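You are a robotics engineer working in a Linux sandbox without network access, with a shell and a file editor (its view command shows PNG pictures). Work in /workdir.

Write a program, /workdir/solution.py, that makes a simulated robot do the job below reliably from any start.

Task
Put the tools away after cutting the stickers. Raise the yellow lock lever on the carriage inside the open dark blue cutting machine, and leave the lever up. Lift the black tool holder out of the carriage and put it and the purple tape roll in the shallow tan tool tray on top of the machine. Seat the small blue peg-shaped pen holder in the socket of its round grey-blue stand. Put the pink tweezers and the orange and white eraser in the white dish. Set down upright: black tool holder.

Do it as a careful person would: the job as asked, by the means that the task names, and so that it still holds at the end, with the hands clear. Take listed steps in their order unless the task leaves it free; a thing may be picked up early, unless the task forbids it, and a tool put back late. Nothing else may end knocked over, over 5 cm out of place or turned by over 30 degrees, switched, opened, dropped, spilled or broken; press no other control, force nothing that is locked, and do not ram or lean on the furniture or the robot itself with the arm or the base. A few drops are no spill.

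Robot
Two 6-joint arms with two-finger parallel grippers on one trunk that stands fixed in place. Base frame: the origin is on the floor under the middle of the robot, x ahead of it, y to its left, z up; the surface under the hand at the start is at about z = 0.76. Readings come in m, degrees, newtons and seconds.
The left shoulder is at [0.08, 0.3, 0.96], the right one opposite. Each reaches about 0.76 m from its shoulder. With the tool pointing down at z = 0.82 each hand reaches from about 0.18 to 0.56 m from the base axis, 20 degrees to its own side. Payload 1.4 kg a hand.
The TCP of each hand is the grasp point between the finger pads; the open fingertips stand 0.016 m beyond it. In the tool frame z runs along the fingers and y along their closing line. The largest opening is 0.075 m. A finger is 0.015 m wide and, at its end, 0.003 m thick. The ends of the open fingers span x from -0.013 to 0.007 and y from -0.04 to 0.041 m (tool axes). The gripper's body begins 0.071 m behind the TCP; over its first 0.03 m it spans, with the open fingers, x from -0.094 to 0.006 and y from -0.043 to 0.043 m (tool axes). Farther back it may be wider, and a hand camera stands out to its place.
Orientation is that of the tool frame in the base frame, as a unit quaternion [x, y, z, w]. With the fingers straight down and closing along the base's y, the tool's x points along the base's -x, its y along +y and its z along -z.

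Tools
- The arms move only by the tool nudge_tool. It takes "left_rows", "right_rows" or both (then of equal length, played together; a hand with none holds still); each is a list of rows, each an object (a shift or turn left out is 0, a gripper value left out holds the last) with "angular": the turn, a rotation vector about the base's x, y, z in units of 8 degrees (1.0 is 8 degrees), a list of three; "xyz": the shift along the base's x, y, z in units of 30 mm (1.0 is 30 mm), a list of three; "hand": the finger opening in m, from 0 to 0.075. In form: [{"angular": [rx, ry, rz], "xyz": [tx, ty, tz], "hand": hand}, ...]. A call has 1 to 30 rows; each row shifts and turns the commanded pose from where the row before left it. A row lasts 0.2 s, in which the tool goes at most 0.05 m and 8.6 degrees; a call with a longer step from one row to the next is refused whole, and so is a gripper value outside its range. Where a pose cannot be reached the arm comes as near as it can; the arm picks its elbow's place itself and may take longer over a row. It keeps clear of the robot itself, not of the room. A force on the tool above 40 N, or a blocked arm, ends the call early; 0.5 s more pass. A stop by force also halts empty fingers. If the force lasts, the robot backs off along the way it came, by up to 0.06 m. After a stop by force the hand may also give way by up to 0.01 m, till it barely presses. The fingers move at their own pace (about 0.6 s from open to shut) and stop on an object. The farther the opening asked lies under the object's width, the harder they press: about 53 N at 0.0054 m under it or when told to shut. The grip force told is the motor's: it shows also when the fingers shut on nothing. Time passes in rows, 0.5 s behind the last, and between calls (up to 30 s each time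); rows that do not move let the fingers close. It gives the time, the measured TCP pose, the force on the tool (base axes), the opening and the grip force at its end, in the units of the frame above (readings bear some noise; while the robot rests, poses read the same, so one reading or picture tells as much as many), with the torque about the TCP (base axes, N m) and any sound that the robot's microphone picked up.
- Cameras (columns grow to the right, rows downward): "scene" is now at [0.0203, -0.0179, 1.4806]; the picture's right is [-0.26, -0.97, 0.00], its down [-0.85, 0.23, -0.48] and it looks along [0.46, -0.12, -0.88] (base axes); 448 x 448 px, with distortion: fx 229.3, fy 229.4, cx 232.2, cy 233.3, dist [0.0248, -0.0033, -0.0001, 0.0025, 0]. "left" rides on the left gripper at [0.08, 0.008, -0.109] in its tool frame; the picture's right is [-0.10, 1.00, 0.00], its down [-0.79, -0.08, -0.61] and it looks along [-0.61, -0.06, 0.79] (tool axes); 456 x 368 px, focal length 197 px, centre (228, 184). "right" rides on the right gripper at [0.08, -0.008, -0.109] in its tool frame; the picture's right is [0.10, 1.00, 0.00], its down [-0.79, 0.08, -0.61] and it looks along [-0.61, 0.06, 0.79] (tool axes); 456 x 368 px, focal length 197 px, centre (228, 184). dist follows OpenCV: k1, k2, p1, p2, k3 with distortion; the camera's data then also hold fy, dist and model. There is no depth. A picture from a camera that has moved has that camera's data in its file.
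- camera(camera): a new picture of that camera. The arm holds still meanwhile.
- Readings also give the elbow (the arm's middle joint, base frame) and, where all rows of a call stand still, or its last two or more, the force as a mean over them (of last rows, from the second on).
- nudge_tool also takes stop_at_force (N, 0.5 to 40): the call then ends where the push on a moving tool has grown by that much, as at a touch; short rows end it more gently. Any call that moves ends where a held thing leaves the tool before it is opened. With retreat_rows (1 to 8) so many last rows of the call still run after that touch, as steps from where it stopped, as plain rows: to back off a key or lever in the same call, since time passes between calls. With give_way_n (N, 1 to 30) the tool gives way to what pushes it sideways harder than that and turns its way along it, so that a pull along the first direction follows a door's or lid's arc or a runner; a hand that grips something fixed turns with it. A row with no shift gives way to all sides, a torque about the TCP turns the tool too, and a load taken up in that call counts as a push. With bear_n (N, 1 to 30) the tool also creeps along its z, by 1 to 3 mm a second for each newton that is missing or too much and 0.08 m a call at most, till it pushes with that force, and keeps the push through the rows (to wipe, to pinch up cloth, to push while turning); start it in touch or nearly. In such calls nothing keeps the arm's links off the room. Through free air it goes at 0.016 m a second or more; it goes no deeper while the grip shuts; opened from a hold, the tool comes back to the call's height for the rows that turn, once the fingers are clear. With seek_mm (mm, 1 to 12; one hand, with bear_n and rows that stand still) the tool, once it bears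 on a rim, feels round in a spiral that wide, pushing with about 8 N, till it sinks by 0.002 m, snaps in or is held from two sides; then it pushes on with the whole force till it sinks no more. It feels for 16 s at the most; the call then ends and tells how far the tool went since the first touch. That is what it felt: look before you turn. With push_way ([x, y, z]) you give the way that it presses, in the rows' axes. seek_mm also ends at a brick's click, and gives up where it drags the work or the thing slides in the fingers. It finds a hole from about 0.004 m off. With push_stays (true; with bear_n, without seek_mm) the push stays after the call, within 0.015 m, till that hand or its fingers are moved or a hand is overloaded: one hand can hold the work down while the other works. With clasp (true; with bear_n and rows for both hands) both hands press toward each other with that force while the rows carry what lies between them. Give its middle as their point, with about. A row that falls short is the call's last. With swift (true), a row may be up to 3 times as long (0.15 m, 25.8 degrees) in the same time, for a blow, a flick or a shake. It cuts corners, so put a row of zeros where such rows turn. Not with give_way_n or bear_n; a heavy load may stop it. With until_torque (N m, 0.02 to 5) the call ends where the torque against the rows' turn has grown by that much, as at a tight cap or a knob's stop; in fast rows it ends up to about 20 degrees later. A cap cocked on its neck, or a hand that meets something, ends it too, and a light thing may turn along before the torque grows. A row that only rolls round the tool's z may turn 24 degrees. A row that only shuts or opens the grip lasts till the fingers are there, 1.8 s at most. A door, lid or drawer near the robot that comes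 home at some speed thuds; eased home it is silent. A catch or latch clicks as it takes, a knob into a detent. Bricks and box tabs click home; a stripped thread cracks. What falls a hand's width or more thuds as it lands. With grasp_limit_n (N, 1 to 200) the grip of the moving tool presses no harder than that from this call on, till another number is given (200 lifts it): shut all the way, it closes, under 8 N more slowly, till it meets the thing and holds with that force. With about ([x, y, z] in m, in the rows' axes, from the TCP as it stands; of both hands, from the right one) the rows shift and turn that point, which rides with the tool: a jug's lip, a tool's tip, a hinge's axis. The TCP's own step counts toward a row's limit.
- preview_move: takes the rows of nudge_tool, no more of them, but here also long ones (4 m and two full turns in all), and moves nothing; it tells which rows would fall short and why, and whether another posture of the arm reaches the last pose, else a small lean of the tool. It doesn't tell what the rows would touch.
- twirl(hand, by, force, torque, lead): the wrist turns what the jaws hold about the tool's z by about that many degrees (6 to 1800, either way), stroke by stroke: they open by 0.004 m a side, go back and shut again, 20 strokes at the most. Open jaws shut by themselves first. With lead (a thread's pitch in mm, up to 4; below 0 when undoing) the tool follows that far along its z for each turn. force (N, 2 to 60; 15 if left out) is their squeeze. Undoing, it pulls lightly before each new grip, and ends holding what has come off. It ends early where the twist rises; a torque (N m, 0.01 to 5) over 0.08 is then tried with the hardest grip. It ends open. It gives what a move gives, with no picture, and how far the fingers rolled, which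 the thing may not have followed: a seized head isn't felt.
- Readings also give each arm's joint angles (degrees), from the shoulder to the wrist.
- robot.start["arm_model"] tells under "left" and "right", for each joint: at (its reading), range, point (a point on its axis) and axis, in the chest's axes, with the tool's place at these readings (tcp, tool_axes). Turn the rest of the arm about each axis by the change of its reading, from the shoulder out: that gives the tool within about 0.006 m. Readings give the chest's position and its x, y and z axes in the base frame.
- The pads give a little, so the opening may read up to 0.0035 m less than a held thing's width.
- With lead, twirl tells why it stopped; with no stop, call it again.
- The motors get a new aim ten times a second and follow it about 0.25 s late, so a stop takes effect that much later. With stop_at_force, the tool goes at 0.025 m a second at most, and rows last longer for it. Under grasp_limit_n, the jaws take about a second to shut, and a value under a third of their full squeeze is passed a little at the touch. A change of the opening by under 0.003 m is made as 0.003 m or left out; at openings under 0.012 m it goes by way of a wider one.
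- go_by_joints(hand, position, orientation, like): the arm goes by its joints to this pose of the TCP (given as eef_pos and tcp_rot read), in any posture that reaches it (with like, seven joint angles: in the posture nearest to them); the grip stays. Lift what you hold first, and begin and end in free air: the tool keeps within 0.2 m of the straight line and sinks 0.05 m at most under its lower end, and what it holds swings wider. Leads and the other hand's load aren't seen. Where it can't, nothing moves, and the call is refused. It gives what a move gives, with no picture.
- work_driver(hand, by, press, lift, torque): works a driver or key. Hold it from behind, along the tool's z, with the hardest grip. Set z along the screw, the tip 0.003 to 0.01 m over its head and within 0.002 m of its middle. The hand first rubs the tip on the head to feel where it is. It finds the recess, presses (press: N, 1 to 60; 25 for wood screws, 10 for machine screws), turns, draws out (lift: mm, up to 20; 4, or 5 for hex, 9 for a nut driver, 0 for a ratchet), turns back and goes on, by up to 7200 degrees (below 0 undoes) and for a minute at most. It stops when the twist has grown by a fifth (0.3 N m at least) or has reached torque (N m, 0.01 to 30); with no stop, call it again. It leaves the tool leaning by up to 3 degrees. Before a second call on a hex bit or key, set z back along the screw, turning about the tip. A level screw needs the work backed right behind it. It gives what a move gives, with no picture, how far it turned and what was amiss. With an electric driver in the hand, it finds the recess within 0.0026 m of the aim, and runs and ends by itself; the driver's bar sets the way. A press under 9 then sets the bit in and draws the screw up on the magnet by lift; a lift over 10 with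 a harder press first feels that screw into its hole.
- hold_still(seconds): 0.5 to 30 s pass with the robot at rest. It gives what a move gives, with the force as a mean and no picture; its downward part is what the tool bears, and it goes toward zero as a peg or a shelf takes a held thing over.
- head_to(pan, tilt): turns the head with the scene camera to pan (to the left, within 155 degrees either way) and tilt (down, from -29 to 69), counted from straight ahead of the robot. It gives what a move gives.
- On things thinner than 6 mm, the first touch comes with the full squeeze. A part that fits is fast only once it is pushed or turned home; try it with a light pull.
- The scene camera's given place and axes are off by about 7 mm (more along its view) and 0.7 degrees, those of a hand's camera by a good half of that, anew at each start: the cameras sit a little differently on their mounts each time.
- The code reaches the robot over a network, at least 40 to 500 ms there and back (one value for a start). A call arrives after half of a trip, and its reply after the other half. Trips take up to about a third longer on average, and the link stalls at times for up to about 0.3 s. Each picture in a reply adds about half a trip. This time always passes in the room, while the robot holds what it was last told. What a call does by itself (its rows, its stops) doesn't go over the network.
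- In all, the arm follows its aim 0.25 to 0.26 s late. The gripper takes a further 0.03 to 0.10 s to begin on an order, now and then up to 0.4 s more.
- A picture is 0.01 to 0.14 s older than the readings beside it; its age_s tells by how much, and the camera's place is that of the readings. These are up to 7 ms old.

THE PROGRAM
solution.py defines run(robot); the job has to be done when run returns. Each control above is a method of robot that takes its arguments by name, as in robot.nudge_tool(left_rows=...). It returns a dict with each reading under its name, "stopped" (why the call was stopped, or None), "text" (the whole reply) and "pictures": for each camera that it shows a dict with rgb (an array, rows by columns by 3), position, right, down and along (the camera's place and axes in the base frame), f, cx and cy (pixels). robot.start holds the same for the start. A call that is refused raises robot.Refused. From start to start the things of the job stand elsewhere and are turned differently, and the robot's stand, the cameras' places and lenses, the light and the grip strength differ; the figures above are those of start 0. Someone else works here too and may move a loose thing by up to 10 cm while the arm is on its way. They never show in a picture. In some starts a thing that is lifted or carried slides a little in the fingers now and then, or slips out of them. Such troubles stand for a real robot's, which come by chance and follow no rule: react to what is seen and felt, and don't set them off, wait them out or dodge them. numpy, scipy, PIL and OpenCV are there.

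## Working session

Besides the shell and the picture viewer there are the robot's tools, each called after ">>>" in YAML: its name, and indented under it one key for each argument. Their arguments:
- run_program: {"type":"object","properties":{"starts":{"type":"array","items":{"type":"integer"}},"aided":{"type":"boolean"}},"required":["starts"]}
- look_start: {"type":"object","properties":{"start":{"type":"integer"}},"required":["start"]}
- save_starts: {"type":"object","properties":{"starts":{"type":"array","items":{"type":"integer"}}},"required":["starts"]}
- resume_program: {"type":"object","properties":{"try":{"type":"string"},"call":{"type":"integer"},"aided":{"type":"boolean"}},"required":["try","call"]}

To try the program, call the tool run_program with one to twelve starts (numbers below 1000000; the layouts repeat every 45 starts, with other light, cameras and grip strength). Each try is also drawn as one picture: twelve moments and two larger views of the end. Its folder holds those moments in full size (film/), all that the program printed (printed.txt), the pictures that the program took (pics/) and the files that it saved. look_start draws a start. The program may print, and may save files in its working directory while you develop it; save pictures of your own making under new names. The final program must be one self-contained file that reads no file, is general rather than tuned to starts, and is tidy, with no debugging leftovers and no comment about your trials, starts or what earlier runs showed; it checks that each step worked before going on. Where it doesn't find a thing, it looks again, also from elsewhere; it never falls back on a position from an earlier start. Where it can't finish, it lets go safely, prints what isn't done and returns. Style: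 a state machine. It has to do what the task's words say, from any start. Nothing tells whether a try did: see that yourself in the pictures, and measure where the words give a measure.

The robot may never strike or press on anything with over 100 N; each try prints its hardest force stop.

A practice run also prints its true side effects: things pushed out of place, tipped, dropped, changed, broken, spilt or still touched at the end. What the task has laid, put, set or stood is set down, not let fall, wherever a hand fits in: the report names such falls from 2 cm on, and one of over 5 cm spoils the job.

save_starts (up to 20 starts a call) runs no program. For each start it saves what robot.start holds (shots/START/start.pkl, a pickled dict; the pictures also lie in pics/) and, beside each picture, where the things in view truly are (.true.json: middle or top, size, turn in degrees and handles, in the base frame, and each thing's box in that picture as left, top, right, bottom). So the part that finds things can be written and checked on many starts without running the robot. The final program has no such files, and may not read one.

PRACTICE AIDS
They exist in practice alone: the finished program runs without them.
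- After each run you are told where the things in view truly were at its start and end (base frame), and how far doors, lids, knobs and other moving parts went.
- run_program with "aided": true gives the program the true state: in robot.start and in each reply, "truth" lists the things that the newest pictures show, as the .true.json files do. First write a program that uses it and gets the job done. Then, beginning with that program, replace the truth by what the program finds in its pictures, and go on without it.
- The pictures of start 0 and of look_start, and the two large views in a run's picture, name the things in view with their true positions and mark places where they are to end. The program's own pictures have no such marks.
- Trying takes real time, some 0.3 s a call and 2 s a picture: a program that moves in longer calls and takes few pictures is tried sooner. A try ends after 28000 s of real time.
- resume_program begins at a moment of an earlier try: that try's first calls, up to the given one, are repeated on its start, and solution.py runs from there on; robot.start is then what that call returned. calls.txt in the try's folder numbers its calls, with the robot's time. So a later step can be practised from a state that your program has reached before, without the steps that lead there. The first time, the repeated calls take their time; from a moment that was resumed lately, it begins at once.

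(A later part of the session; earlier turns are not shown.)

```bash
cd /workdir; cat src/p4*.py src/p5*.py
```

```text
# ---------------------------------------------------------------- the arms

class Setback(Exception):
    """A step did not go as planned."""


class Arm:
    """One arm, steered by where its hand truly is in the machine's frame.

    The joint readings are off by some degrees. A Kalman filter learns those errors
    from the hand camera's views of the machine: six joint offsets, a twist of the
    hand, a shift of the shoulder, and six joint plays that fade as the arm moves on.
    """

    JOINTS = [0, 1, 3, 4, 5, 6]
    FRICTION = np.array([0.22, 0.9, 0.6, 0.5, 0.3, 0.35]) * DEG
    LASTING = np.r_[np.array([0.8, 0.4, 0.4, 2.2, 1.6, 2.6, 0.25, 0.25, 0.25]) * DEG,
                    np.array([0.7, 0.7, 0.7, 12, 12, 3]) * MM]
    PLAY = np.array([0.16, 0.1, 0.15, 0.15, 0.2, 0.15]) * DEG

    def __init__(self, robot, side):
        self.robot, self.side = robot, side
        self.sign = 1 if side == "left" else -1
        model = robot.start["arm_model"][side]
        self.chest = frame(np.array(robot.start["chest axes"]).T, robot.start["chest position"])
        self.zero = np.radians(model["at"])[self.JOINTS]
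        self.limits = np.radians(model["range"])[self.JOINTS].T
        self.axes = unit(model["axis"])[self.JOINTS]
        self.hubs = np.array(model["point"])[self.JOINTS]
        self.tool = frame(Rotation.from_matrix(np.array(model["tool_axes"]).T).as_matrix(), model["tcp"])
        self.base = np.eye(4)
        self.errors = np.zeros(21)
        self.doubt = np.diag(np.r_[self.LASTING, self.PLAY] ** 2)
        self.lag = np.array([-self.FRICTION, self.FRICTION])
        self.take_readings(robot.start)
        self.command = self.seen_at = self.angles
        self.mount = inverse(self.read_pose) @ Picture(robot.start["pictures"][side], 1).pose
        self.cast = np.ones(3)
        self.load = None
        self.oriented = False

    # kinematics

    def chain(self, angles, base):
        """The tool's pose by the readings, its twist for each joint, and the joints' places."""
        pose, axes, hubs = frame(origin=np.zeros(angles.shape[:-1] + (3,))) @ base @ self.chest, [], []
        rotations = turn(self.axes * (angles - self.zero)[..., None])
        links = frame(rotations, self.hubs - times(rotations, self.hubs))
        for joint in range(6):
            axes.append(times(pose[..., :3, :3], self.axes[joint]))
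            hubs.append(apply(pose, self.hubs[joint]))
            pose = pose @ links[..., joint, :, :]
        pose, axes, hubs = pose @ self.tool, np.stack(axes, -2), np.stack(hubs, -2)
        swing = np.cross(axes, pose[..., None, :3, 3] - hubs)
        return pose, np.swapaxes(np.concatenate([axes, swing], -1), -1, -2), hubs

    def as_read(self, angles):
        return self.chain(angles, np.eye(4))[:2]

    def as_true(self, angles):
        """The tool's estimated true pose, its twist for each joint, and for each error."""
        pose, jacobian, hubs = self.chain(angles, self.base)
        effect = np.zeros(angles.shape[:-1] + (6, 21))
        effect[..., :6] = jacobian
        effect[..., :3, 6:9] = effect[..., 3:, 9:12] = pose[..., :3, :3]
        effect[..., 3:, 12:15] = np.eye(3)
        effect[..., 15:] = jacobian * self.fading(angles)[..., None, None]
        overhang = apply(pose, [-0.03, 0, -0.125])[..., None, :] - hubs[..., 3:5, :]
        sag = 0.12 * np.einsum("...ij,...ji->...j", jacobian[..., :3, 3:5], np.cross(UP, overhang))
        return twisted(pose, effect @ self.errors + times(jacobian[..., 3:5], sag)), jacobian, effect

    def fading(self, angles):
        return np.exp(-np.linalg.norm(angles - self.seen_at, axis=-1) / (25 * DEG))

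    def solve(self, poses, start=None, model=None, margin=2 * DEG):
        """Joint angles for poses, and whether they reach them."""
        angles = np.broadcast_to(self.angles if start is None else start, poses.shape[:-2] + (6,))
        weight = np.array([0.2, 0.2, 0.2, 1, 1, 1])
        for _ in range(25):
            pose, jacobian = (model or self.as_true)(angles)[:2]
            miss, jacobian = twist_between(pose, poses) * weight, jacobian * weight[:, None]
            if abs(miss).max() < 1e-5:
                break
            back = np.swapaxes(jacobian, -1, -2)
            step = times(back, np.linalg.solve(jacobian @ back + 1e-4 * np.eye(6), miss[..., None])[..., 0])
            step /= np.maximum(1, abs(step).max(-1, keepdims=True) / 0.4)
            angles = np.clip(angles + step, self.limits[0] + margin, self.limits[1] - margin)
        return angles, np.linalg.norm(miss, axis=-1) < 0.5 * MM

    def facing(self, poses):
        """An easy posture turned toward each pose, to start solving from."""
        x, y, _ = np.moveaxis(apply(inverse(self.base @ self.chest) @ poses, WRIST) - self.hubs[0], -1, 0)
        return self.zero + np.multiply.outer(np.arctan2(y, x) * self.axes[0, 2] - self.zero[0], np.eye(6)[0])

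    def strain(self, angles):
        """A cost that grows near the joints' limits and near a stretched or singular posture."""
        margins = np.minimum(angles - self.limits[0], self.limits[1] - angles)
        jacobian = self.as_read(angles)[1] * np.array([0.2, 0.2, 0.2, 1, 1, 1])[:, None]
        weakest = np.linalg.svd(jacobian, compute_uv=False)[..., -1]
        return 5 * np.exp(-margins / (6 * DEG)).sum(-1) + (0.04 / (weakest + 1e-3)) ** 2

    @property
    def shoulder(self):
        return apply(self.base @ self.chest, self.hubs[0] + (self.hubs[1] - self.hubs[0]) * UP)

    @property
    def pose(self):
        return self.as_true(self.angles)[0]

    def take_readings(self, reply):
        side = self.side
        rotation = Rotation.from_quat(reply[side + "_tcp_rot"]).as_matrix()
        self.read_pose = frame(rotation, reply[side + "_eef_pos"])
        read = np.radians(reply[side + "_joint angles"])[self.JOINTS]
        self.angles = self.solve(self.read_pose, read, self.as_read, -5 * DEG)[0]
        self.opening = reply[side + "_gripper_width"]

    # seeing

    def picture(self):
        picture = Picture(self.robot.camera(camera=self.side)["pictures"][self.side], self.cast)
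        picture.blind = picture.covered(hand_parts(self.opening), self.mount, 3)
        return picture

    def calibrate_camera(self):
        """Finds the camera's place on the hand from the open fingers against a light background."""
        shot = self.robot.camera(camera=self.side)["pictures"][self.side]
        self.cast = colour_cast(shot["rgb"])
        match = search(finger_edges(self.opening), Picture(shot, self.cast), self.mount,
                       doubt_of(0.3, 4), self.mount[:3, 3])
        if match.score > 0.8:
            self.mount = match.camera
        return match.score > 0.8

    def take_bearings(self, picture):
        """Corrects the hand's pose by the machine's edges in the picture; tells if they were found."""
        keep = np.r_[np.ones(15), np.full(6, self.fading(self.angles))]
        self.errors, self.seen_at = self.errors * keep, self.angles
        self.doubt = self.doubt * np.outer(keep, keep) + np.diag(
            np.r_[0.03 * self.LASTING, self.PLAY * np.sqrt(1.1 - keep[15:] ** 2)] ** 2)
        pose, _, effect = self.as_true(self.angles)
        doubt = effect @ self.doubt @ effect.T
        match = Match(MACHINE, picture, pose @ self.mount, doubt, pose[:3, 3])
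        if match.score < 0.8 or np.trace(doubt[:3, :3]) > DEG ** 2:
            match = search(MACHINE, picture, pose @ self.mount, doubt * 1.5, pose[:3, 3])
        self.last_match = match  # dev
        if match.score < 0.6 or match.count < 25:
            return False
        gain = self.doubt @ effect.T @ np.linalg.inv(doubt)
        left = np.linalg.inv(np.linalg.inv(doubt) + match.information)
        self.errors = self.errors + gain @ match.twist
        self.doubt = self.doubt - gain @ (doubt - left) @ gain.T
        return True

    def look(self):
        """A picture with the camera's true pose in the machine's frame."""
        picture = self.picture()
        if self.load:
            self.load.examine(picture, self.mount)
            picture.blind |= picture.covered(self.load.kind.all_parts, inverse(self.load.pose) @ self.mount, 4)
        before = self.pose  # dev
        picture.sure = self.take_bearings(picture)
        trace("  look", self.side, picture.sure, "%.2f" % self.last_match.score, self.last_match.count, fmt(before, self.pose))  # dev
        self.oriented |= picture.sure
        picture.pose = self.pose @ self.mount
        return picture

    # moving

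    def nudge(self, rows, **options):
        reply = self.robot.nudge_tool(**{self.side + "_rows": rows}, **options)
        self.take_readings(reply)
        if reply["stopped"]:
            self.command = self.angles
            raise Setback(f"the {self.side} arm was stopped: {reply['stopped']}")
        return reply

    def follow(self, path, learn=True):
        """Goes through joint angles, one a row, leading each joint by what its friction takes."""
        joints = np.arange(6)
        lead, anchor, commands = self.command - self.angles, self.angles, [self.command]
        for angles in path:
            moving, way = abs(angles - anchor) > 0.08 * DEG, (angles > anchor).astype(int)
            lead = np.where(moving, self.lag[way, joints], np.clip(lead, *(0.8 * self.lag)))
            anchor = np.where(moving, angles, anchor)
            commands.append(anchor + lead)
        poses, rows = self.as_read(np.array(commands))[0], []
        for step in twist_between(poses[:-1], poses[1:]):
            parts = 1 + int(max(np.linalg.norm(step[:3]) / (8.3 * DEG), np.linalg.norm(step[3:]) / 0.048))
            rows += [{"angular": (step[:3] / parts / (8 * DEG)).tolist(),
                      "xyz": (step[3:] / parts / 0.03).tolist()}] * parts
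        start = self.angles
        for first in range(0, len(rows), 30):
            self.nudge(rows[first:first + 30])
        self.command = commands[-1]
        if learn:
            way = (lead > self.lag.mean(0)).astype(int)
            behind = self.command - self.angles - self.lag[way, joints]
            sliding = (abs(self.angles - start) > 0.15 * DEG) & (abs(lead - self.lag[way, joints]) < 1e-9)
            self.lag[way, joints] += 0.5 * sliding * np.clip(behind, -self.FRICTION / 2, self.FRICTION / 2)

    def glide(self, *poses, speed=0.08, learn=True):
        """Goes along straight lines through poses, easing in and out."""
        corners = np.array([self.pose, *poses])
        steps = twist_between(corners[:-1], corners[1:])
        lengths = np.maximum(np.linalg.norm(steps[:, 3:], axis=1), 0.2 * np.linalg.norm(steps[:, :3], axis=1))
        run = np.r_[0, np.cumsum(lengths + 1e-9)]
        place = np.interp(eased(run[-1] / speed) * run[-1], run, np.arange(len(run)))
        leg = np.minimum(place.astype(int), len(steps) - 1)
        path, reached = self.solve(twisted(corners[leg], steps[leg] * (place - leg)[:, None]))
        if not reached.all():
            raise Setback(f"the {self.side} arm can't reach there")
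        self.follow(path, learn)

    def settle(self, pose, tolerance=1 * MM):
        """Corrects the last millimetres in free air."""
        for _ in range(3):
            if np.linalg.norm(pose[:3, 3] - self.pose[:3, 3]) > tolerance:
                self.glide(pose, speed=0.02)

    def touch_down(self, pose, beyond):
        """Sinks to the pose, and at most that much farther, until something bears the hand."""
        for depth in np.arange(2 * MM, beyond + MM, 3 * MM):
            self.glide(moved(pose, -depth * UP), speed=0.02, learn=False)
            trace("  touch", depth, fmt(pose, self.pose))  # dev
            if self.pose[2, 3] - pose[2, 3] + depth > 3.5 * MM:
                break

    def swing(self, *postures):
        """Goes through joint angles at an even pace."""
        corners = np.array([self.angles, *postures])
        pace = np.array([3.0, 3.0, 2.5, 1.6, 1.6, 1.6])
        run = np.r_[0, np.cumsum((abs(np.diff(corners, axis=0)) * pace).max(1) + 1e-9)]
        times_of = eased(run[-1] * 1.2) * run[-1]
        self.follow(np.array([np.interp(times_of, run, column) for column in corners.T]).T)

    def relax(self):
        """Takes all lead out of the command, so that the hand stays put when contact changes."""
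        step = twist_between(*self.as_read(np.array([self.command, self.angles]))[0])
        self.command = self.angles
        self.nudge([{"angular": (step[:3] / (16 * DEG)).tolist(), "xyz": (step[3:] / 0.06).tolist()}] * 2)

    def reset_command(self):
        """Makes the command known again after a stop."""
        self.take_readings(self.robot.go_by_joints(
            hand=self.side, position=self.read_pose[:3, 3].tolist(),
            orientation=Rotation.from_matrix(self.read_pose[:3, :3]).as_quat().tolist(),
            like=np.insert(np.degrees(self.angles), 2, 0).tolist()))

    def holds(self):
        return self.load is not None and -5 * MM < self.opening - self.load.grip.width < 4 * MM

    def fingers(self, opening, force=200):
        self.nudge([{"hand": float(opening)}, {}], grasp_limit_n=force)


def eased(seconds):
    """The share of a move that is done after each row."""
    count = int(np.ceil(seconds * 1.3 / 0.2)) + 1
    speed = np.minimum(1, np.minimum(np.arange(count) + 1, (count - np.arange(count)) * 0.6) / max(1, count / 4))
    return np.cumsum(speed) / speed.sum()


# ---------------------------------------------------------------- the loose things

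class Colour:
    """A range of hue (degrees from red toward blue), of saturation and of light.

    A faint colour is one that the machine has too, so it only counts beside the machine.
    """

    def __init__(self, hue=(-180, 180), saturation=(0, 9), light=(15, 999), faint=False):
        self.ranges, self.faint = np.array([hue, saturation, light], float), faint

    def mask(self, picture):
        light, red, blue = tints(cv2.GaussianBlur(picture.layers, (0, 0), 0.8))
        values = np.dstack([np.arctan2(blue, red) / DEG, np.hypot(red, blue), light])
        mask = ((values >= self.ranges[:, 0]) & (values <= self.ranges[:, 1])).all(2) & ~picture.blind
        return mask & ~picture.covered(MACHINE_PARTS, picture.pose, 1) if self.faint else mask


class Kind:
    """How a thing looks and can rest. Its frame has z up and the origin under its middle.

    Its parts have one of the colours; its trim, if any, is a second colour with parts of its
    own. A rest is a tilt about y (degrees), the origin's height (mm) and whether the heading shows.
    """

    def __init__(self, name, colours, parts, trim=None, rests=((0, 0, False),)):
        self.name, self.colours, self.parts, self.trim, self.rests = name, colours, parts, trim, rests
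        self.coloured = np.concatenate(parts)
        self.all_parts = parts + (trim[1] if trim else [])
        self.points = np.concatenate(self.all_parts)


PEG_TOP = [lathe((13.5, 29.5), (13.5, 32)), lathe((8.7, 32), (8.7, 48.7), (7.6, 50))]
PEG_BARREL = [lathe((8.5, 29.5), (8.5, 13.5), (6, 9), (4.5, 0))]
PEG_RESTS = ((0, 0, False), (73, 4.3, True), (105, 21.5, True))

HOLDER = Kind("black tool holder", [], PEG_TOP + PEG_BARREL, None, PEG_RESTS)
PEN = Kind("pen holder",
           [Colour((85, 112), (0.3, 9)), Colour((65, 104), (0.13, 9), faint=True),
            Colour((60, 125), (0.1, 9), faint=True)],
           PEG_TOP, (Colour(saturation=(0, 0.11), light=(30, 999)), PEG_BARREL), PEG_RESTS)
TAPE = Kind("tape roll", [Colour((55, 90), (0.12, 0.5), (30, 999))], [lathe((22.7, 0), (22.7, 15))])
STAND = Kind("stand", [Colour((138, 180), (0.08, 0.35), (22, 999))],
             [lathe((30, 0), (30, 3), (14, 10)), lathe((13.5, 10), (13.5, 30))])
DISH = Kind("dish", [Colour(saturation=(0, 0.08), light=(85, 999)), Colour(saturation=(0, 0.08), light=(120, 999))],
            [lathe((30, 0), (50, 18), (60, 38), (59, 41))])
TWEEZERS = Kind("tweezers", [Colour((3, 42), (0.16, 9), (30, 999))],
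                [np.r_[cuboid([-63], (-4.5, 4.5), (0, 2)), cuboid([20], (-5.5, 5.5), (0, 5)),
                       cuboid([51], (-2, 2), (0, 6))]],
                (Colour(saturation=(0, 0.15), light=(50, 999)), [cuboid((53, 63), (0, 4), (0, 6))]),
                ((0, 0, True),))
ERASER = Kind("eraser", [Colour((-62, -20), (0.48, 9), (28, 999)), Colour((-48, -20), (0.36, 9), (75, 999))],
              [cuboid((-29, 8), (-11.3, 11.3), (0, 12))],
              (Colour(saturation=(0, 0.15), light=(60, 999)), [cuboid((10, 31), (-10, 10), (0, 11))]),
              ((0, 0, True),))

# Level surfaces from the highest down: height, then the ranges of x and y.
SURFACES = ((TRAY_FLOOR, (0.035, 0.112), (-0.01, 0.21)), (0.894, (0.013, 0.14), (-0.265, 0.265)),
            (COVER_TOP, (-0.203, -0.06), (-0.229, 0.229)), (0.792, (-0.06, 0.14), (-0.23, 0.23)),
            (TABLE, (-0.47, 0.15), (-0.65, 0.65)))


class Sighting:
    """A thing's pose in the machine's frame, the height that it rests on, and how well it fitted."""

    def __init__(self, kind, pose, floor, score):
        self.kind, self.pose, self.floor, self.score = kind, pose, floor, score
        self.middle = apply(pose, (kind.points.min(0) + kind.points.max(0)) / 2)
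        self.upright = pose[2, 2] > 0.9
        self.in_sleeve = floor == SLEEVE[2]


def centroid(mask):
    return np.argwhere(mask).mean(0)[::-1]


def fit_blob(kind, picture, blob, trim, window, surfaces):
    """The resting pose in which the thing covers the blob best."""
    corner = np.array([window[1].start, window[0].start])
    seen, open_view = centroid(blob) + corner, ~picture.blind[window]

    def attempt(rest, heading):
        rotation = yawed(heading) @ turn([0, rest[0] * DEG, 0])
        middle = rotation @ kind.coloured.mean(0) + UP * rest[1] * MM
        for floor, xs, ys in surfaces:
            x, y, height = picture.hits(seen, floor + middle[2])
            if xs[0] < x < xs[1] and ys[0] < y < ys[1]:
                break
        else:
            return Sighting(kind, frame(), TABLE, 0.0), heading, rest
        pose = frame(rotation, [x - middle[0], y - middle[1], floor + rest[1] * MM])
        for _ in range(3):
            camera = inverse(pose) @ picture.pose
            drawn = picture.covered([kind.coloured], camera, window=window) & open_view
            if drawn.any():
                shift = picture.hits(seen, height) - picture.hits(centroid(drawn) + corner, height)
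                pose = moved(pose, np.clip(shift, -0.03, 0.03))
        score = (drawn & blob).sum() / (drawn | blob).sum()
        if kind.trim:
            expected = picture.covered(kind.trim[1], camera, window=window) & open_view & ~drawn
            score *= 1 - 0.4 * (expected & ~trim).sum() / (expected.sum() + 0.2 * blob.sum())
        score *= 0.5 + 0.5 * picture.shows(picture.pixels(kind.points, camera), 0).mean()
        return Sighting(kind, pose, floor, score), heading, rest

    def best(attempts):
        return max(attempts, key=lambda result: result[0].score)

    sighting, heading, rest = best(attempt(rest, heading) for rest in kind.rests
                                   for heading in range(0, 360 if rest[2] else 1, 12))
    if rest[2] and sighting.score > 0.25:
        sighting = best(attempt(rest, heading + step) for step in np.arange(-9, 9.1, 1.5))[0]
    return sighting


def sightings(kind, picture, surfaces=SURFACES):
    """All places where the picture seems to show the thing, the best first."""
    trim = (kind.trim[0] if kind.trim else Colour()).mask(picture)
    size = np.linalg.norm(np.ptp(kind.coloured, axis=0))
    found = []
    for colour in kind.colours:
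        if any(sighting.score > 0.75 for sighting in found):
            break
        mask = cv2.morphologyEx(colour.mask(picture).astype(np.uint8), cv2.MORPH_CLOSE, np.ones((3, 3)))
        for contour in cv2.findContours(mask, cv2.RETR_LIST, cv2.CHAIN_APPROX_SIMPLE)[0]:
            middle, radius = cv2.minEnclosingCircle(contour)
            depth = apply(inverse(picture.pose), picture.hits(np.array(middle), TABLE + 0.02))[2]
            share = 2 * (radius + 0.5) * min(depth, 1.2) / picture.focal[0] / size
            if radius < 1.2 or not 0.25 < share < 8 or cv2.contourArea(contour, True) > 0:
                continue
            (x, y), reach = np.round(middle).astype(int), int(3 * radius + 6)
            window = np.s_[max(y - reach, 0):y + reach, max(x - reach, 0):x + reach]
            blob = cv2.fillConvexPoly(np.zeros_like(mask), cv2.convexHull(contour), 1)[window] > 0
            blob &= ~picture.blind[window]
            if (mask[window] & blob).sum() > 0.4 * blob.sum():
                found.append(fit_blob(kind, picture, blob, trim[window], window, surfaces))
    distinct = []
    for sighting in sorted(found, key=lambda sighting: -sighting.score):
        if sighting.score > 0.3 and all(np.linalg.norm(sighting.middle - s.middle) > 0.03 for s in distinct):
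            distinct.append(sighting)
    return distinct


def level(height):
    """One endless level surface."""
    return ((height, (-9, 9), (-9, 9)),)


LEVER_COLOUR = Colour((-85, -52), (0.25, 9), (25, 999))
LEVER_PARTS = [cuboid((-13.7, -2), (-6.9, -2.1), (840, 848.7)), cuboid((-14.5, 0), (-8.3, -0.7), (835.7, 840.7))]
CARRIAGE = Outline([cuboid((17, 22), (-14, 33), (818, 866))], (0.7, 0, 0))


def lever_angle(picture, shift):
    """How far the lock lever stands open (degrees), given the carriage's shift along y; None if unseen."""
    parts = LEVER_PARTS + [cuboid((0, 13), (-8.3, -0.7), (835.7, 840.7))]
    camera = moved(picture.pose, [0, -shift, 0])
    near = picture.covered([cuboid((-16, 18), (-36, 2), (832, 852))], camera, 2)
    yellow = LEVER_COLOUR.mask(picture) & near
    fits = []
    for angle in range(0, LEVER_OPEN + 1, 5):
        swing = twisted(frame(), np.r_[UP * angle * DEG, 0, 0, 0], LEVER_PIVOT)
        drawn = picture.covered([apply(swing, part) for part in parts], camera) & ~picture.blind
        fits.append(((drawn & yellow).sum() / max((drawn | yellow).sum(), 1), angle))
    return max(fits)[1] if max(fits)[0] > 0.3 else None


def peg_match(kind, picture, camera, doubt):
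    """A peg's outline matched from a guess of the camera's pose in its frame."""
    contrasts = ((-0.5, 0, 0),) if kind is HOLDER else ((0.4, 0, -0.1), (-0.4, 0, 0), (0, -0.1, 0.25))
    return max((search(Outline(kind.all_parts, contrast), picture, camera, doubt, 0.04 * UP)
                for contrast in contrasts), key=lambda match: match.score)


def seen_in_dish(kind, picture, dish):
    """Whether most of the thing's colour shows inside the dish's rim."""
    inside = picture.covered([apply(dish.pose, lathe((58, 40)))], picture.pose)
    colour = np.any([colour.mask(picture) for colour in kind.colours], axis=0)
    resting = moved(dish.pose, 0.015 * UP)
    area = np.mean([picture.covered([apply(resting @ frame(yawed(heading)), kind.coloured)], picture.pose).sum()
                    for heading in (0, 45, 90, 135)])
    return (colour & inside).sum() > 0.25 * area
```

```bash
cd /workdir; cat src/p6*.py
```

```text
# ---------------------------------------------------------------- obstacles
# An obstacle is an upright prism: x, y, heading, half length, half width, ring, radius, top.
# It fills all within its radius of a rectangle or, if it is hollow, of a ring round that.

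def block(xs, ys, top, place=np.eye(4)):
    middle = apply(place, [np.mean(xs) * MM, np.mean(ys) * MM, 0])
    return (*middle[:2], heading_of(place), (np.ptp(xs) / 2 - 4) * MM, (np.ptp(ys) / 2 - 4) * MM,
            0, 4 * MM, top * MM)


FURNITURE = [
    block((-2000, 2000), (-2000, 2000), 760),                                     # table
    block((-203, -50), (-229, 229), 795.5), block((-60, 140), (-230, 230), 792),  # cover, bed
    block((15, 140), (-230, 230), 886), block((15, 39), (-230, 230), 894),        # tray, its rim
    block((109, 140), (-230, 230), 894), block((15, 140), (206, 267), 895),
    block((15, 140), (-267, -6), 895), block((22, 125), (-225, -28), 927),        # control panel
    block((-70, 0), (230, 267), 845), block((-45, 140), (230, 267), 895),         # side panels
    block((-70, 0), (-267, -230), 845), block((-45, 140), (-267, -230), 895),
    (*SLEEVE[:2], 0, 0, 0, 0, 13 * MM, 0.8335),
]
ROBOT_STAND = [((-70, 165), (-405, 405), 900), ((0, 130), (240, 360), 1010), ((0, 130), (-360, -240), 1010)]
DISH_SHAPE = np.array([(0, 5), (22, 5), (33, 8), (47, 20), (56, 39), (60, 41)]) * MM


def prisms(sighting):
    """A thing as obstacles."""
    if sighting.kind is DISH:
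        return [(*sighting.middle[:2], 0, 0, 0, ring * MM, radius * MM, sighting.floor + top * MM)
                for ring, radius, top in ((0, 40, 6), (48, 8, 15), (53, 5, 27), (57.5, 3, 41))]
    level, rows = frame(yawed(heading_of(sighting.pose))), []
    for part in sighting.kind.all_parts:
        points = apply(inverse(level) @ sighting.pose, part)
        middle, half = (points.min(0) + points.max(0)) / 2, np.ptp(points, axis=0) / 2
        radius = half[:2].min()
        rows.append((*apply(level, middle)[:2], heading_of(level), *(half[:2] - radius), 0, radius,
                     middle[2] + half[2]))
    return rows


def gaps(poses, spheres, obstacles):
    """For each pose, the distance of each of the spheres that ride on it to the nearest obstacle."""
    x, y, heading, half_length, half_width, ring, radius, top = np.transpose(obstacles)
    points = apply(poses[..., None, :, :], spheres[:, :3])[..., None]
    x, y, above = points[..., 0, :] - x, points[..., 1, :] - y, points[..., 2, :] - top
    cos, sin = np.cos(heading * DEG), np.sin(heading * DEG)
    beside = abs(np.hypot(np.maximum(abs(x * cos + y * sin) - half_length, 0),
                          np.maximum(abs(y * cos - x * sin) - half_width, 0)) - ring) - radius
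    distance = np.hypot(np.maximum(beside, 0), np.maximum(above, 0)) + np.minimum(np.maximum(beside, above), 0)
    return distance.min(-1) - spheres[:, 3]


def hand_spheres(arm, opening):
    """Spheres (x, y, z, radius in the tool frame) that cover the hand, its camera and the wrist."""
    fingers = (((-5, 5), 1.5, 14, 2), ((-14, 4), 2, 4, 3), ((-21, 4), 3, -6, 3), ((-35, 2), 7, -25, 6),
               ((-48, 0), 11, -45, 9), ((-62, -30, -2), 13, -63, 11))
    rows = [(x, side * (opening / MM / 2 + y), z, radius)
            for xs, y, z, radius in fingers for x in xs for side in (-1, 1)]
    rows += [(x, y, -85, 15) for x in (-80, -44, -8) for y in (-32, 0, 32)]
    rows += [(-44, 0, -120, 33), (-44, 0, -165, 33), (-44, 0, -215, 45), (15, 0, -120, 10), (48, 0, -120, 10),
             (82, 8 * arm.sign, -112, 18)]
    return np.array(rows) * MM


# ---------------------------------------------------------------- planning

class Grip:
    """A way to hold a thing, with lengths in mm and angles in degrees.

    The fingers go round it at the opening and shut on its width, with their tips that far above
    its foot and the pad's point over one of the spots along its x. They come from one of the
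    sides; a skew from that side is one that a round thing doesn't mind or a light one turns by.
    """

    def __init__(self, width, opening, tips, force, pad=(-1, 0, 9), spots=(0,), sides=(0,),
                 skews=range(0, 360, 10), rolls=(0,), leans=range(-40, 69, 3), cost=0):
        self.width, self.opening, self.force = width * MM, opening * MM, force
        spot, side, skew, lean, roll = np.array(list(product(spots, sides, skews, leans, rolls))).T
        rotation = turn(np.outer(roll, [DEG, 0, 0])) @ aim(0, lean)
        origin = -rotation @ pad * MM
        corners = cuboid((-7, 7), (-width / 2 - 2, width / 2 + 2), [16])
        origin[:, 2] = tips * MM - (rotation[:, 2] @ corners.T).min(1)
        place = np.outer(spot, [MM, 0, 0])
        self.tools = frame(yawed(side + skew), place) @ frame(rotation, origin)
        self.holds = inverse(frame(yawed(side), place) @ frame(rotation, origin))
        self.costs = cost + (roll / 10) ** 2 + ((spot - spots[0]) / 20) ** 2


ROLLS = (-24, -12, 0, 12, 24)
PEG_GRIPS = [Grip(17.4, 40, 33, 200), Grip(17.4, 29, 33, 200, cost=2)]
SLEEVE_GRIPS = [Grip(17.4, 30, tips, 200, (-1, 0, 10), leans=range(50, 69, 2), cost=cost)
                for tips, cost in ((33, 0), (36, 1.5))]
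GRIPS = {
    HOLDER: PEG_GRIPS,
    PEN: PEG_GRIPS,
    TAPE: [Grip(45.5, 66, 1.5, 20), Grip(45.5, 58, 1.5, 20, rolls=(-12, 0, 12), cost=3)],
    TWEEZERS: [Grip(10.5, 27, 0.5, 200, (3, 0, 13), (5, 25, -15, -30), (0, 180), (0,), ROLLS),
               Grip(10.5, 36, 0.5, 200, (3, 0, 13), (5,), (0, 180), (-35, -20, 20, 35), ROLLS, cost=5)],
    ERASER: [Grip(22.5, 42, 1.5, 20, (-1, 0, 9), (-4, -16, 14), (0, 180), (0,), ROLLS),
             Grip(61, 75, 1.5, 20, (-1, 0, 9), (1,), (90, 270), (0,), (0,), cost=3),
             Grip(22.5, 50, 1.5, 20, (-1, 0, 9), (-4,), (0, 180), (-25, 25), ROLLS, cost=5)],
}


class Load:
    """A thing in the hand: its grip, and its pose in the tool frame."""

    def __init__(self, kind, grip, pose):
        self.kind, self.grip, self.pose = kind, grip, pose

    def examine(self, picture, mount):
        """Measures how a peg sits in the fingers."""
        if self.kind in (HOLDER, PEN):
            match = peg_match(self.kind, picture, inverse(self.pose) @ mount, doubt_of((0.7, 4, 0), (2, 0.7, 2.5)))
            trace("  in hand %.2f" % match.score, match.count, match.twist * ([1 / DEG] * 3 + [1e3] * 3))  # dev

    def spheres(self):
        points = apply(self.pose, self.kind.points[::1 + len(self.kind.points) // 40])
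        return np.c_[points, np.full(len(points), 2 * MM)]


def spread(centres, tilts=((0, 0),), shifts=((0, 0),)):
    """Poses round the centres at every heading, tilted about and shifted (mm) along their x and y."""
    rows = np.array([(*centre, *shift, 0, *tilt, 0, heading) for centre, shift, tilt, heading
                     in product(centres, shifts, tilts, range(0, 360, 10))])
    poses = frame(yawed(rows[:, 9]), rows[:, :3]) @ frame(turn(rows[:, 6:9] * DEG), rows[:, 3:6] * MM)
    return poses, np.linalg.norm(rows[:, 6:9], axis=1)


def lowered(poses, points, surface):
    """The poses moved down or up until one of the points touches the surface, a function of places."""
    points = apply(poses[:, None], points)
    return moved(poses, np.outer((surface(points) - points[..., 2]).max(1), UP))


def dish_goals(kind, things):
    dish = things[DISH]

    def bowl(points):
        radius = np.linalg.norm(points[..., :2] - dish.middle[:2], axis=-1)
        return dish.floor + np.interp(radius, *DISH_SHAPE.T, right=0)

    if kind is TWEEZERS:
        poses = spread([dish.middle], product([0], (-24, -17, -10, 10, 17, 24)), product((-22, 22), (-11, 11)))[0]
    else:
        tilts = [(0, 0)] + [tilt for angle in (-22, -11, 11, 22) for tilt in ((angle, 0), (0, angle))]
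        poses = spread([dish.middle], tilts, [*product([0], (-26, -15, 0, 15, 26)), (-15, 0), (15, 0)])[0]
    poses = lowered(poses, np.linspace(kind.points, kind.points * [0, 1, 1], 12).reshape(-1, 3), bowl)
    falls = np.repeat([0, 7 * MM, 14 * MM], len(poses))
    poses = moved(np.tile(poses, (3, 1, 1)), np.outer(falls, UP))
    costs = (poses[:, 2, 3] - poses[:, 2, 3].min() + falls) / 0.006
    if kind is ERASER and TWEEZERS in things:
        ends = apply((inverse(things[TWEEZERS].pose) @ poses)[:, None], [(-0.03, 0, 0), (0.03, 0, 0)])[..., 1]
        costs += np.maximum(0.025 - abs(ends).min(1) * (ends.prod(1) > 0), 0) / 0.006
    return poses, costs


def goals(kind, things):
    """The poses in which a thing may be let go where it belongs, and a cost for each."""
    if kind is PEN:
        poses, tilts = spread([things[STAND].pose[:3, 3] + 4 * MM * UP])
        return poses, tilts
    if kind is HOLDER:
        spots = [(x, y, TRAY_FLOOR) for x, y in ((0.07, 0.04), (0.07, 0.16), (0.057, 0.025), (0.057, 0.175))]
        poses, tilts = spread(spots, ((0, 0), (0, -2)))
        return poses, (0.07 - poses[:, 0, 3]) / 0.01 + 2 * tilts
    if kind is TAPE:
        ys = np.array([0.04, 0.07, 0.1, 0.13, 0.16])
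        ys = ys[abs(ys - things[HOLDER].middle[1]) > 0.07] if HOLDER in things else ys
        poses, tilts = spread([(0.072, y, TRAY_FLOOR) for y in ys], product([0], (-26, -19, -12, -6, 0)))
        return lowered(poses, kind.points, lambda points: TRAY_FLOOR), (tilts / 12) ** 2
    return dish_goals(kind, things)


def raised(arm, poses, height):
    """The poses lifted, and drawn in a little toward the shoulder so as to stay within reach."""
    inward = unit((arm.shoulder - poses[..., :3, 3]) * [1, 1, 0])
    return moved(poses, height * (UP + 0.2 * inward))


def rate(arm, poses, opening, obstacles):
    """What speaks against each tool pose: obstacles, a strained arm, a poor view. Inf rules it out."""
    costs = np.full(len(poses), np.inf)
    within = np.linalg.norm(apply(poses, WRIST) - arm.shoulder, axis=1) < 0.625
    spheres = hand_spheres(arm, opening)
    scale = np.clip(spheres[:, 3], 2 * MM, 6 * MM)
    near = np.nonzero(within & (poses[:, 2, 2] < 0))[0]
    room = gaps(poses[near], spheres, obstacles) / scale
    near, room = near[room.min(1) > -0.3], room[room.min(1) > -0.3]
    if len(near):
        poses, hovering = poses[near], raised(arm, poses[near], 0.04)
        angles, reached = arm.solve(poses, arm.facing(poses))
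        above, reached_above = arm.solve(hovering, angles)
        marks = apply(inverse(hovering @ arm.mount)[:, None], np.r_[MACHINE.start, MACHINE.end])
        in_view = (abs(marks[..., :2]) < 0.95 * marks[..., 2:]).all(-1).sum(1)
        lean = np.arccos(np.minimum(-poses[:, 2, 2], 1)) / DEG
        cost = (np.exp(-room) @ scale / (2 * MM) + np.maximum(arm.strain(angles), arm.strain(above))
                + 2 * np.exp(-in_view / 8) + ((lean - 25) / 30) ** 2)
        costs[near] = np.where(reached & reached_above, cost, np.inf)
    return costs


def plan_release(arm, load, targets, obstacles):
    """The cost and the tool pose of the best way to set the load down at one of the targets."""
    order = np.argsort(targets[1])
    least, best = np.inf, None
    for batch in np.array_split(order, 1 + len(order) // 500):
        if targets[1][batch[0]] + 1 < least:
            poses = targets[0][batch] @ inverse(load.pose)
            costs = targets[1][batch] + rate(arm, poses, load.grip.width + 8 * MM, obstacles)
            if costs.min() < least:
                least, best = costs.min(), poses[costs.argmin()]
    return least, best


class Plan:
    """Which arm takes a thing, with which tool pose in the thing's frame, and the load that it then has."""

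    def __init__(self, arm, tool, load):
        self.arm, self.tool, self.load = arm, tool, load


def plan_grasp(arms, sighting, targets, obstacles, target_obstacles):
    """The best plan for taking a thing so that it can be set down at one of the targets, or None."""
    options = []
    for arm, grip in product(arms, SLEEVE_GRIPS if sighting.in_sleeve else GRIPS[sighting.kind]):
        costs = grip.costs + rate(arm, sighting.pose @ grip.tools, grip.opening, obstacles)
        options += [(costs[i], Plan(arm, grip.tools[i], Load(sighting.kind, grip, grip.holds[i])))
                    for i in np.nonzero(costs < np.inf)[0]]
    least, best, tried = np.inf, None, set()
    for cost, plan in sorted(options, key=lambda option: option[0]):
        key = (plan.arm, plan.load.grip, *np.round(plan.load.pose[:3, 2], 2))
        if key not in tried and cost + 1 < least:
            tried.add(key)
            total = cost + plan_release(plan.arm, plan.load, targets, target_obstacles)[0]
            if total < least:
                least, best = total, plan
    return best


def plan_route(arm, angles, spheres, obstacles):
    """Postures that take the hand to these joint angles, no higher than it needs to keep clear."""
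    ends = np.array([arm.angles, angles])
    poses = arm.as_true(ends)[0]
    best, route = -np.inf, None
    for height in (0, 0.86, 0.9, 0.94, 0.98, 1.02, 1.06, 1.1):
        raised = arm.solve(moved(poses, np.outer(np.maximum(height - poses[:, 2, 3], 0), UP)), ends)[0]
        corners = np.array([ends[0], *raised, ends[1]])
        room = gaps(arm.as_true(np.linspace(corners[:-1], corners[1:], 24, axis=1))[0], spheres, obstacles).min(-1)
        margin = min(room[1].min() - 0.025, room[0].min() - min(room[0, 0], 0.025) + 3 * MM,
                     room[2].min() - min(room[2, -1], 0.025) + 3 * MM)
        if margin > best:
            best, route = margin, corners[1:]
        if margin >= 0:
            break
    if best < -0.02:
        raise Setback(f"the {arm.side} arm has no clear way there")
    return route
```

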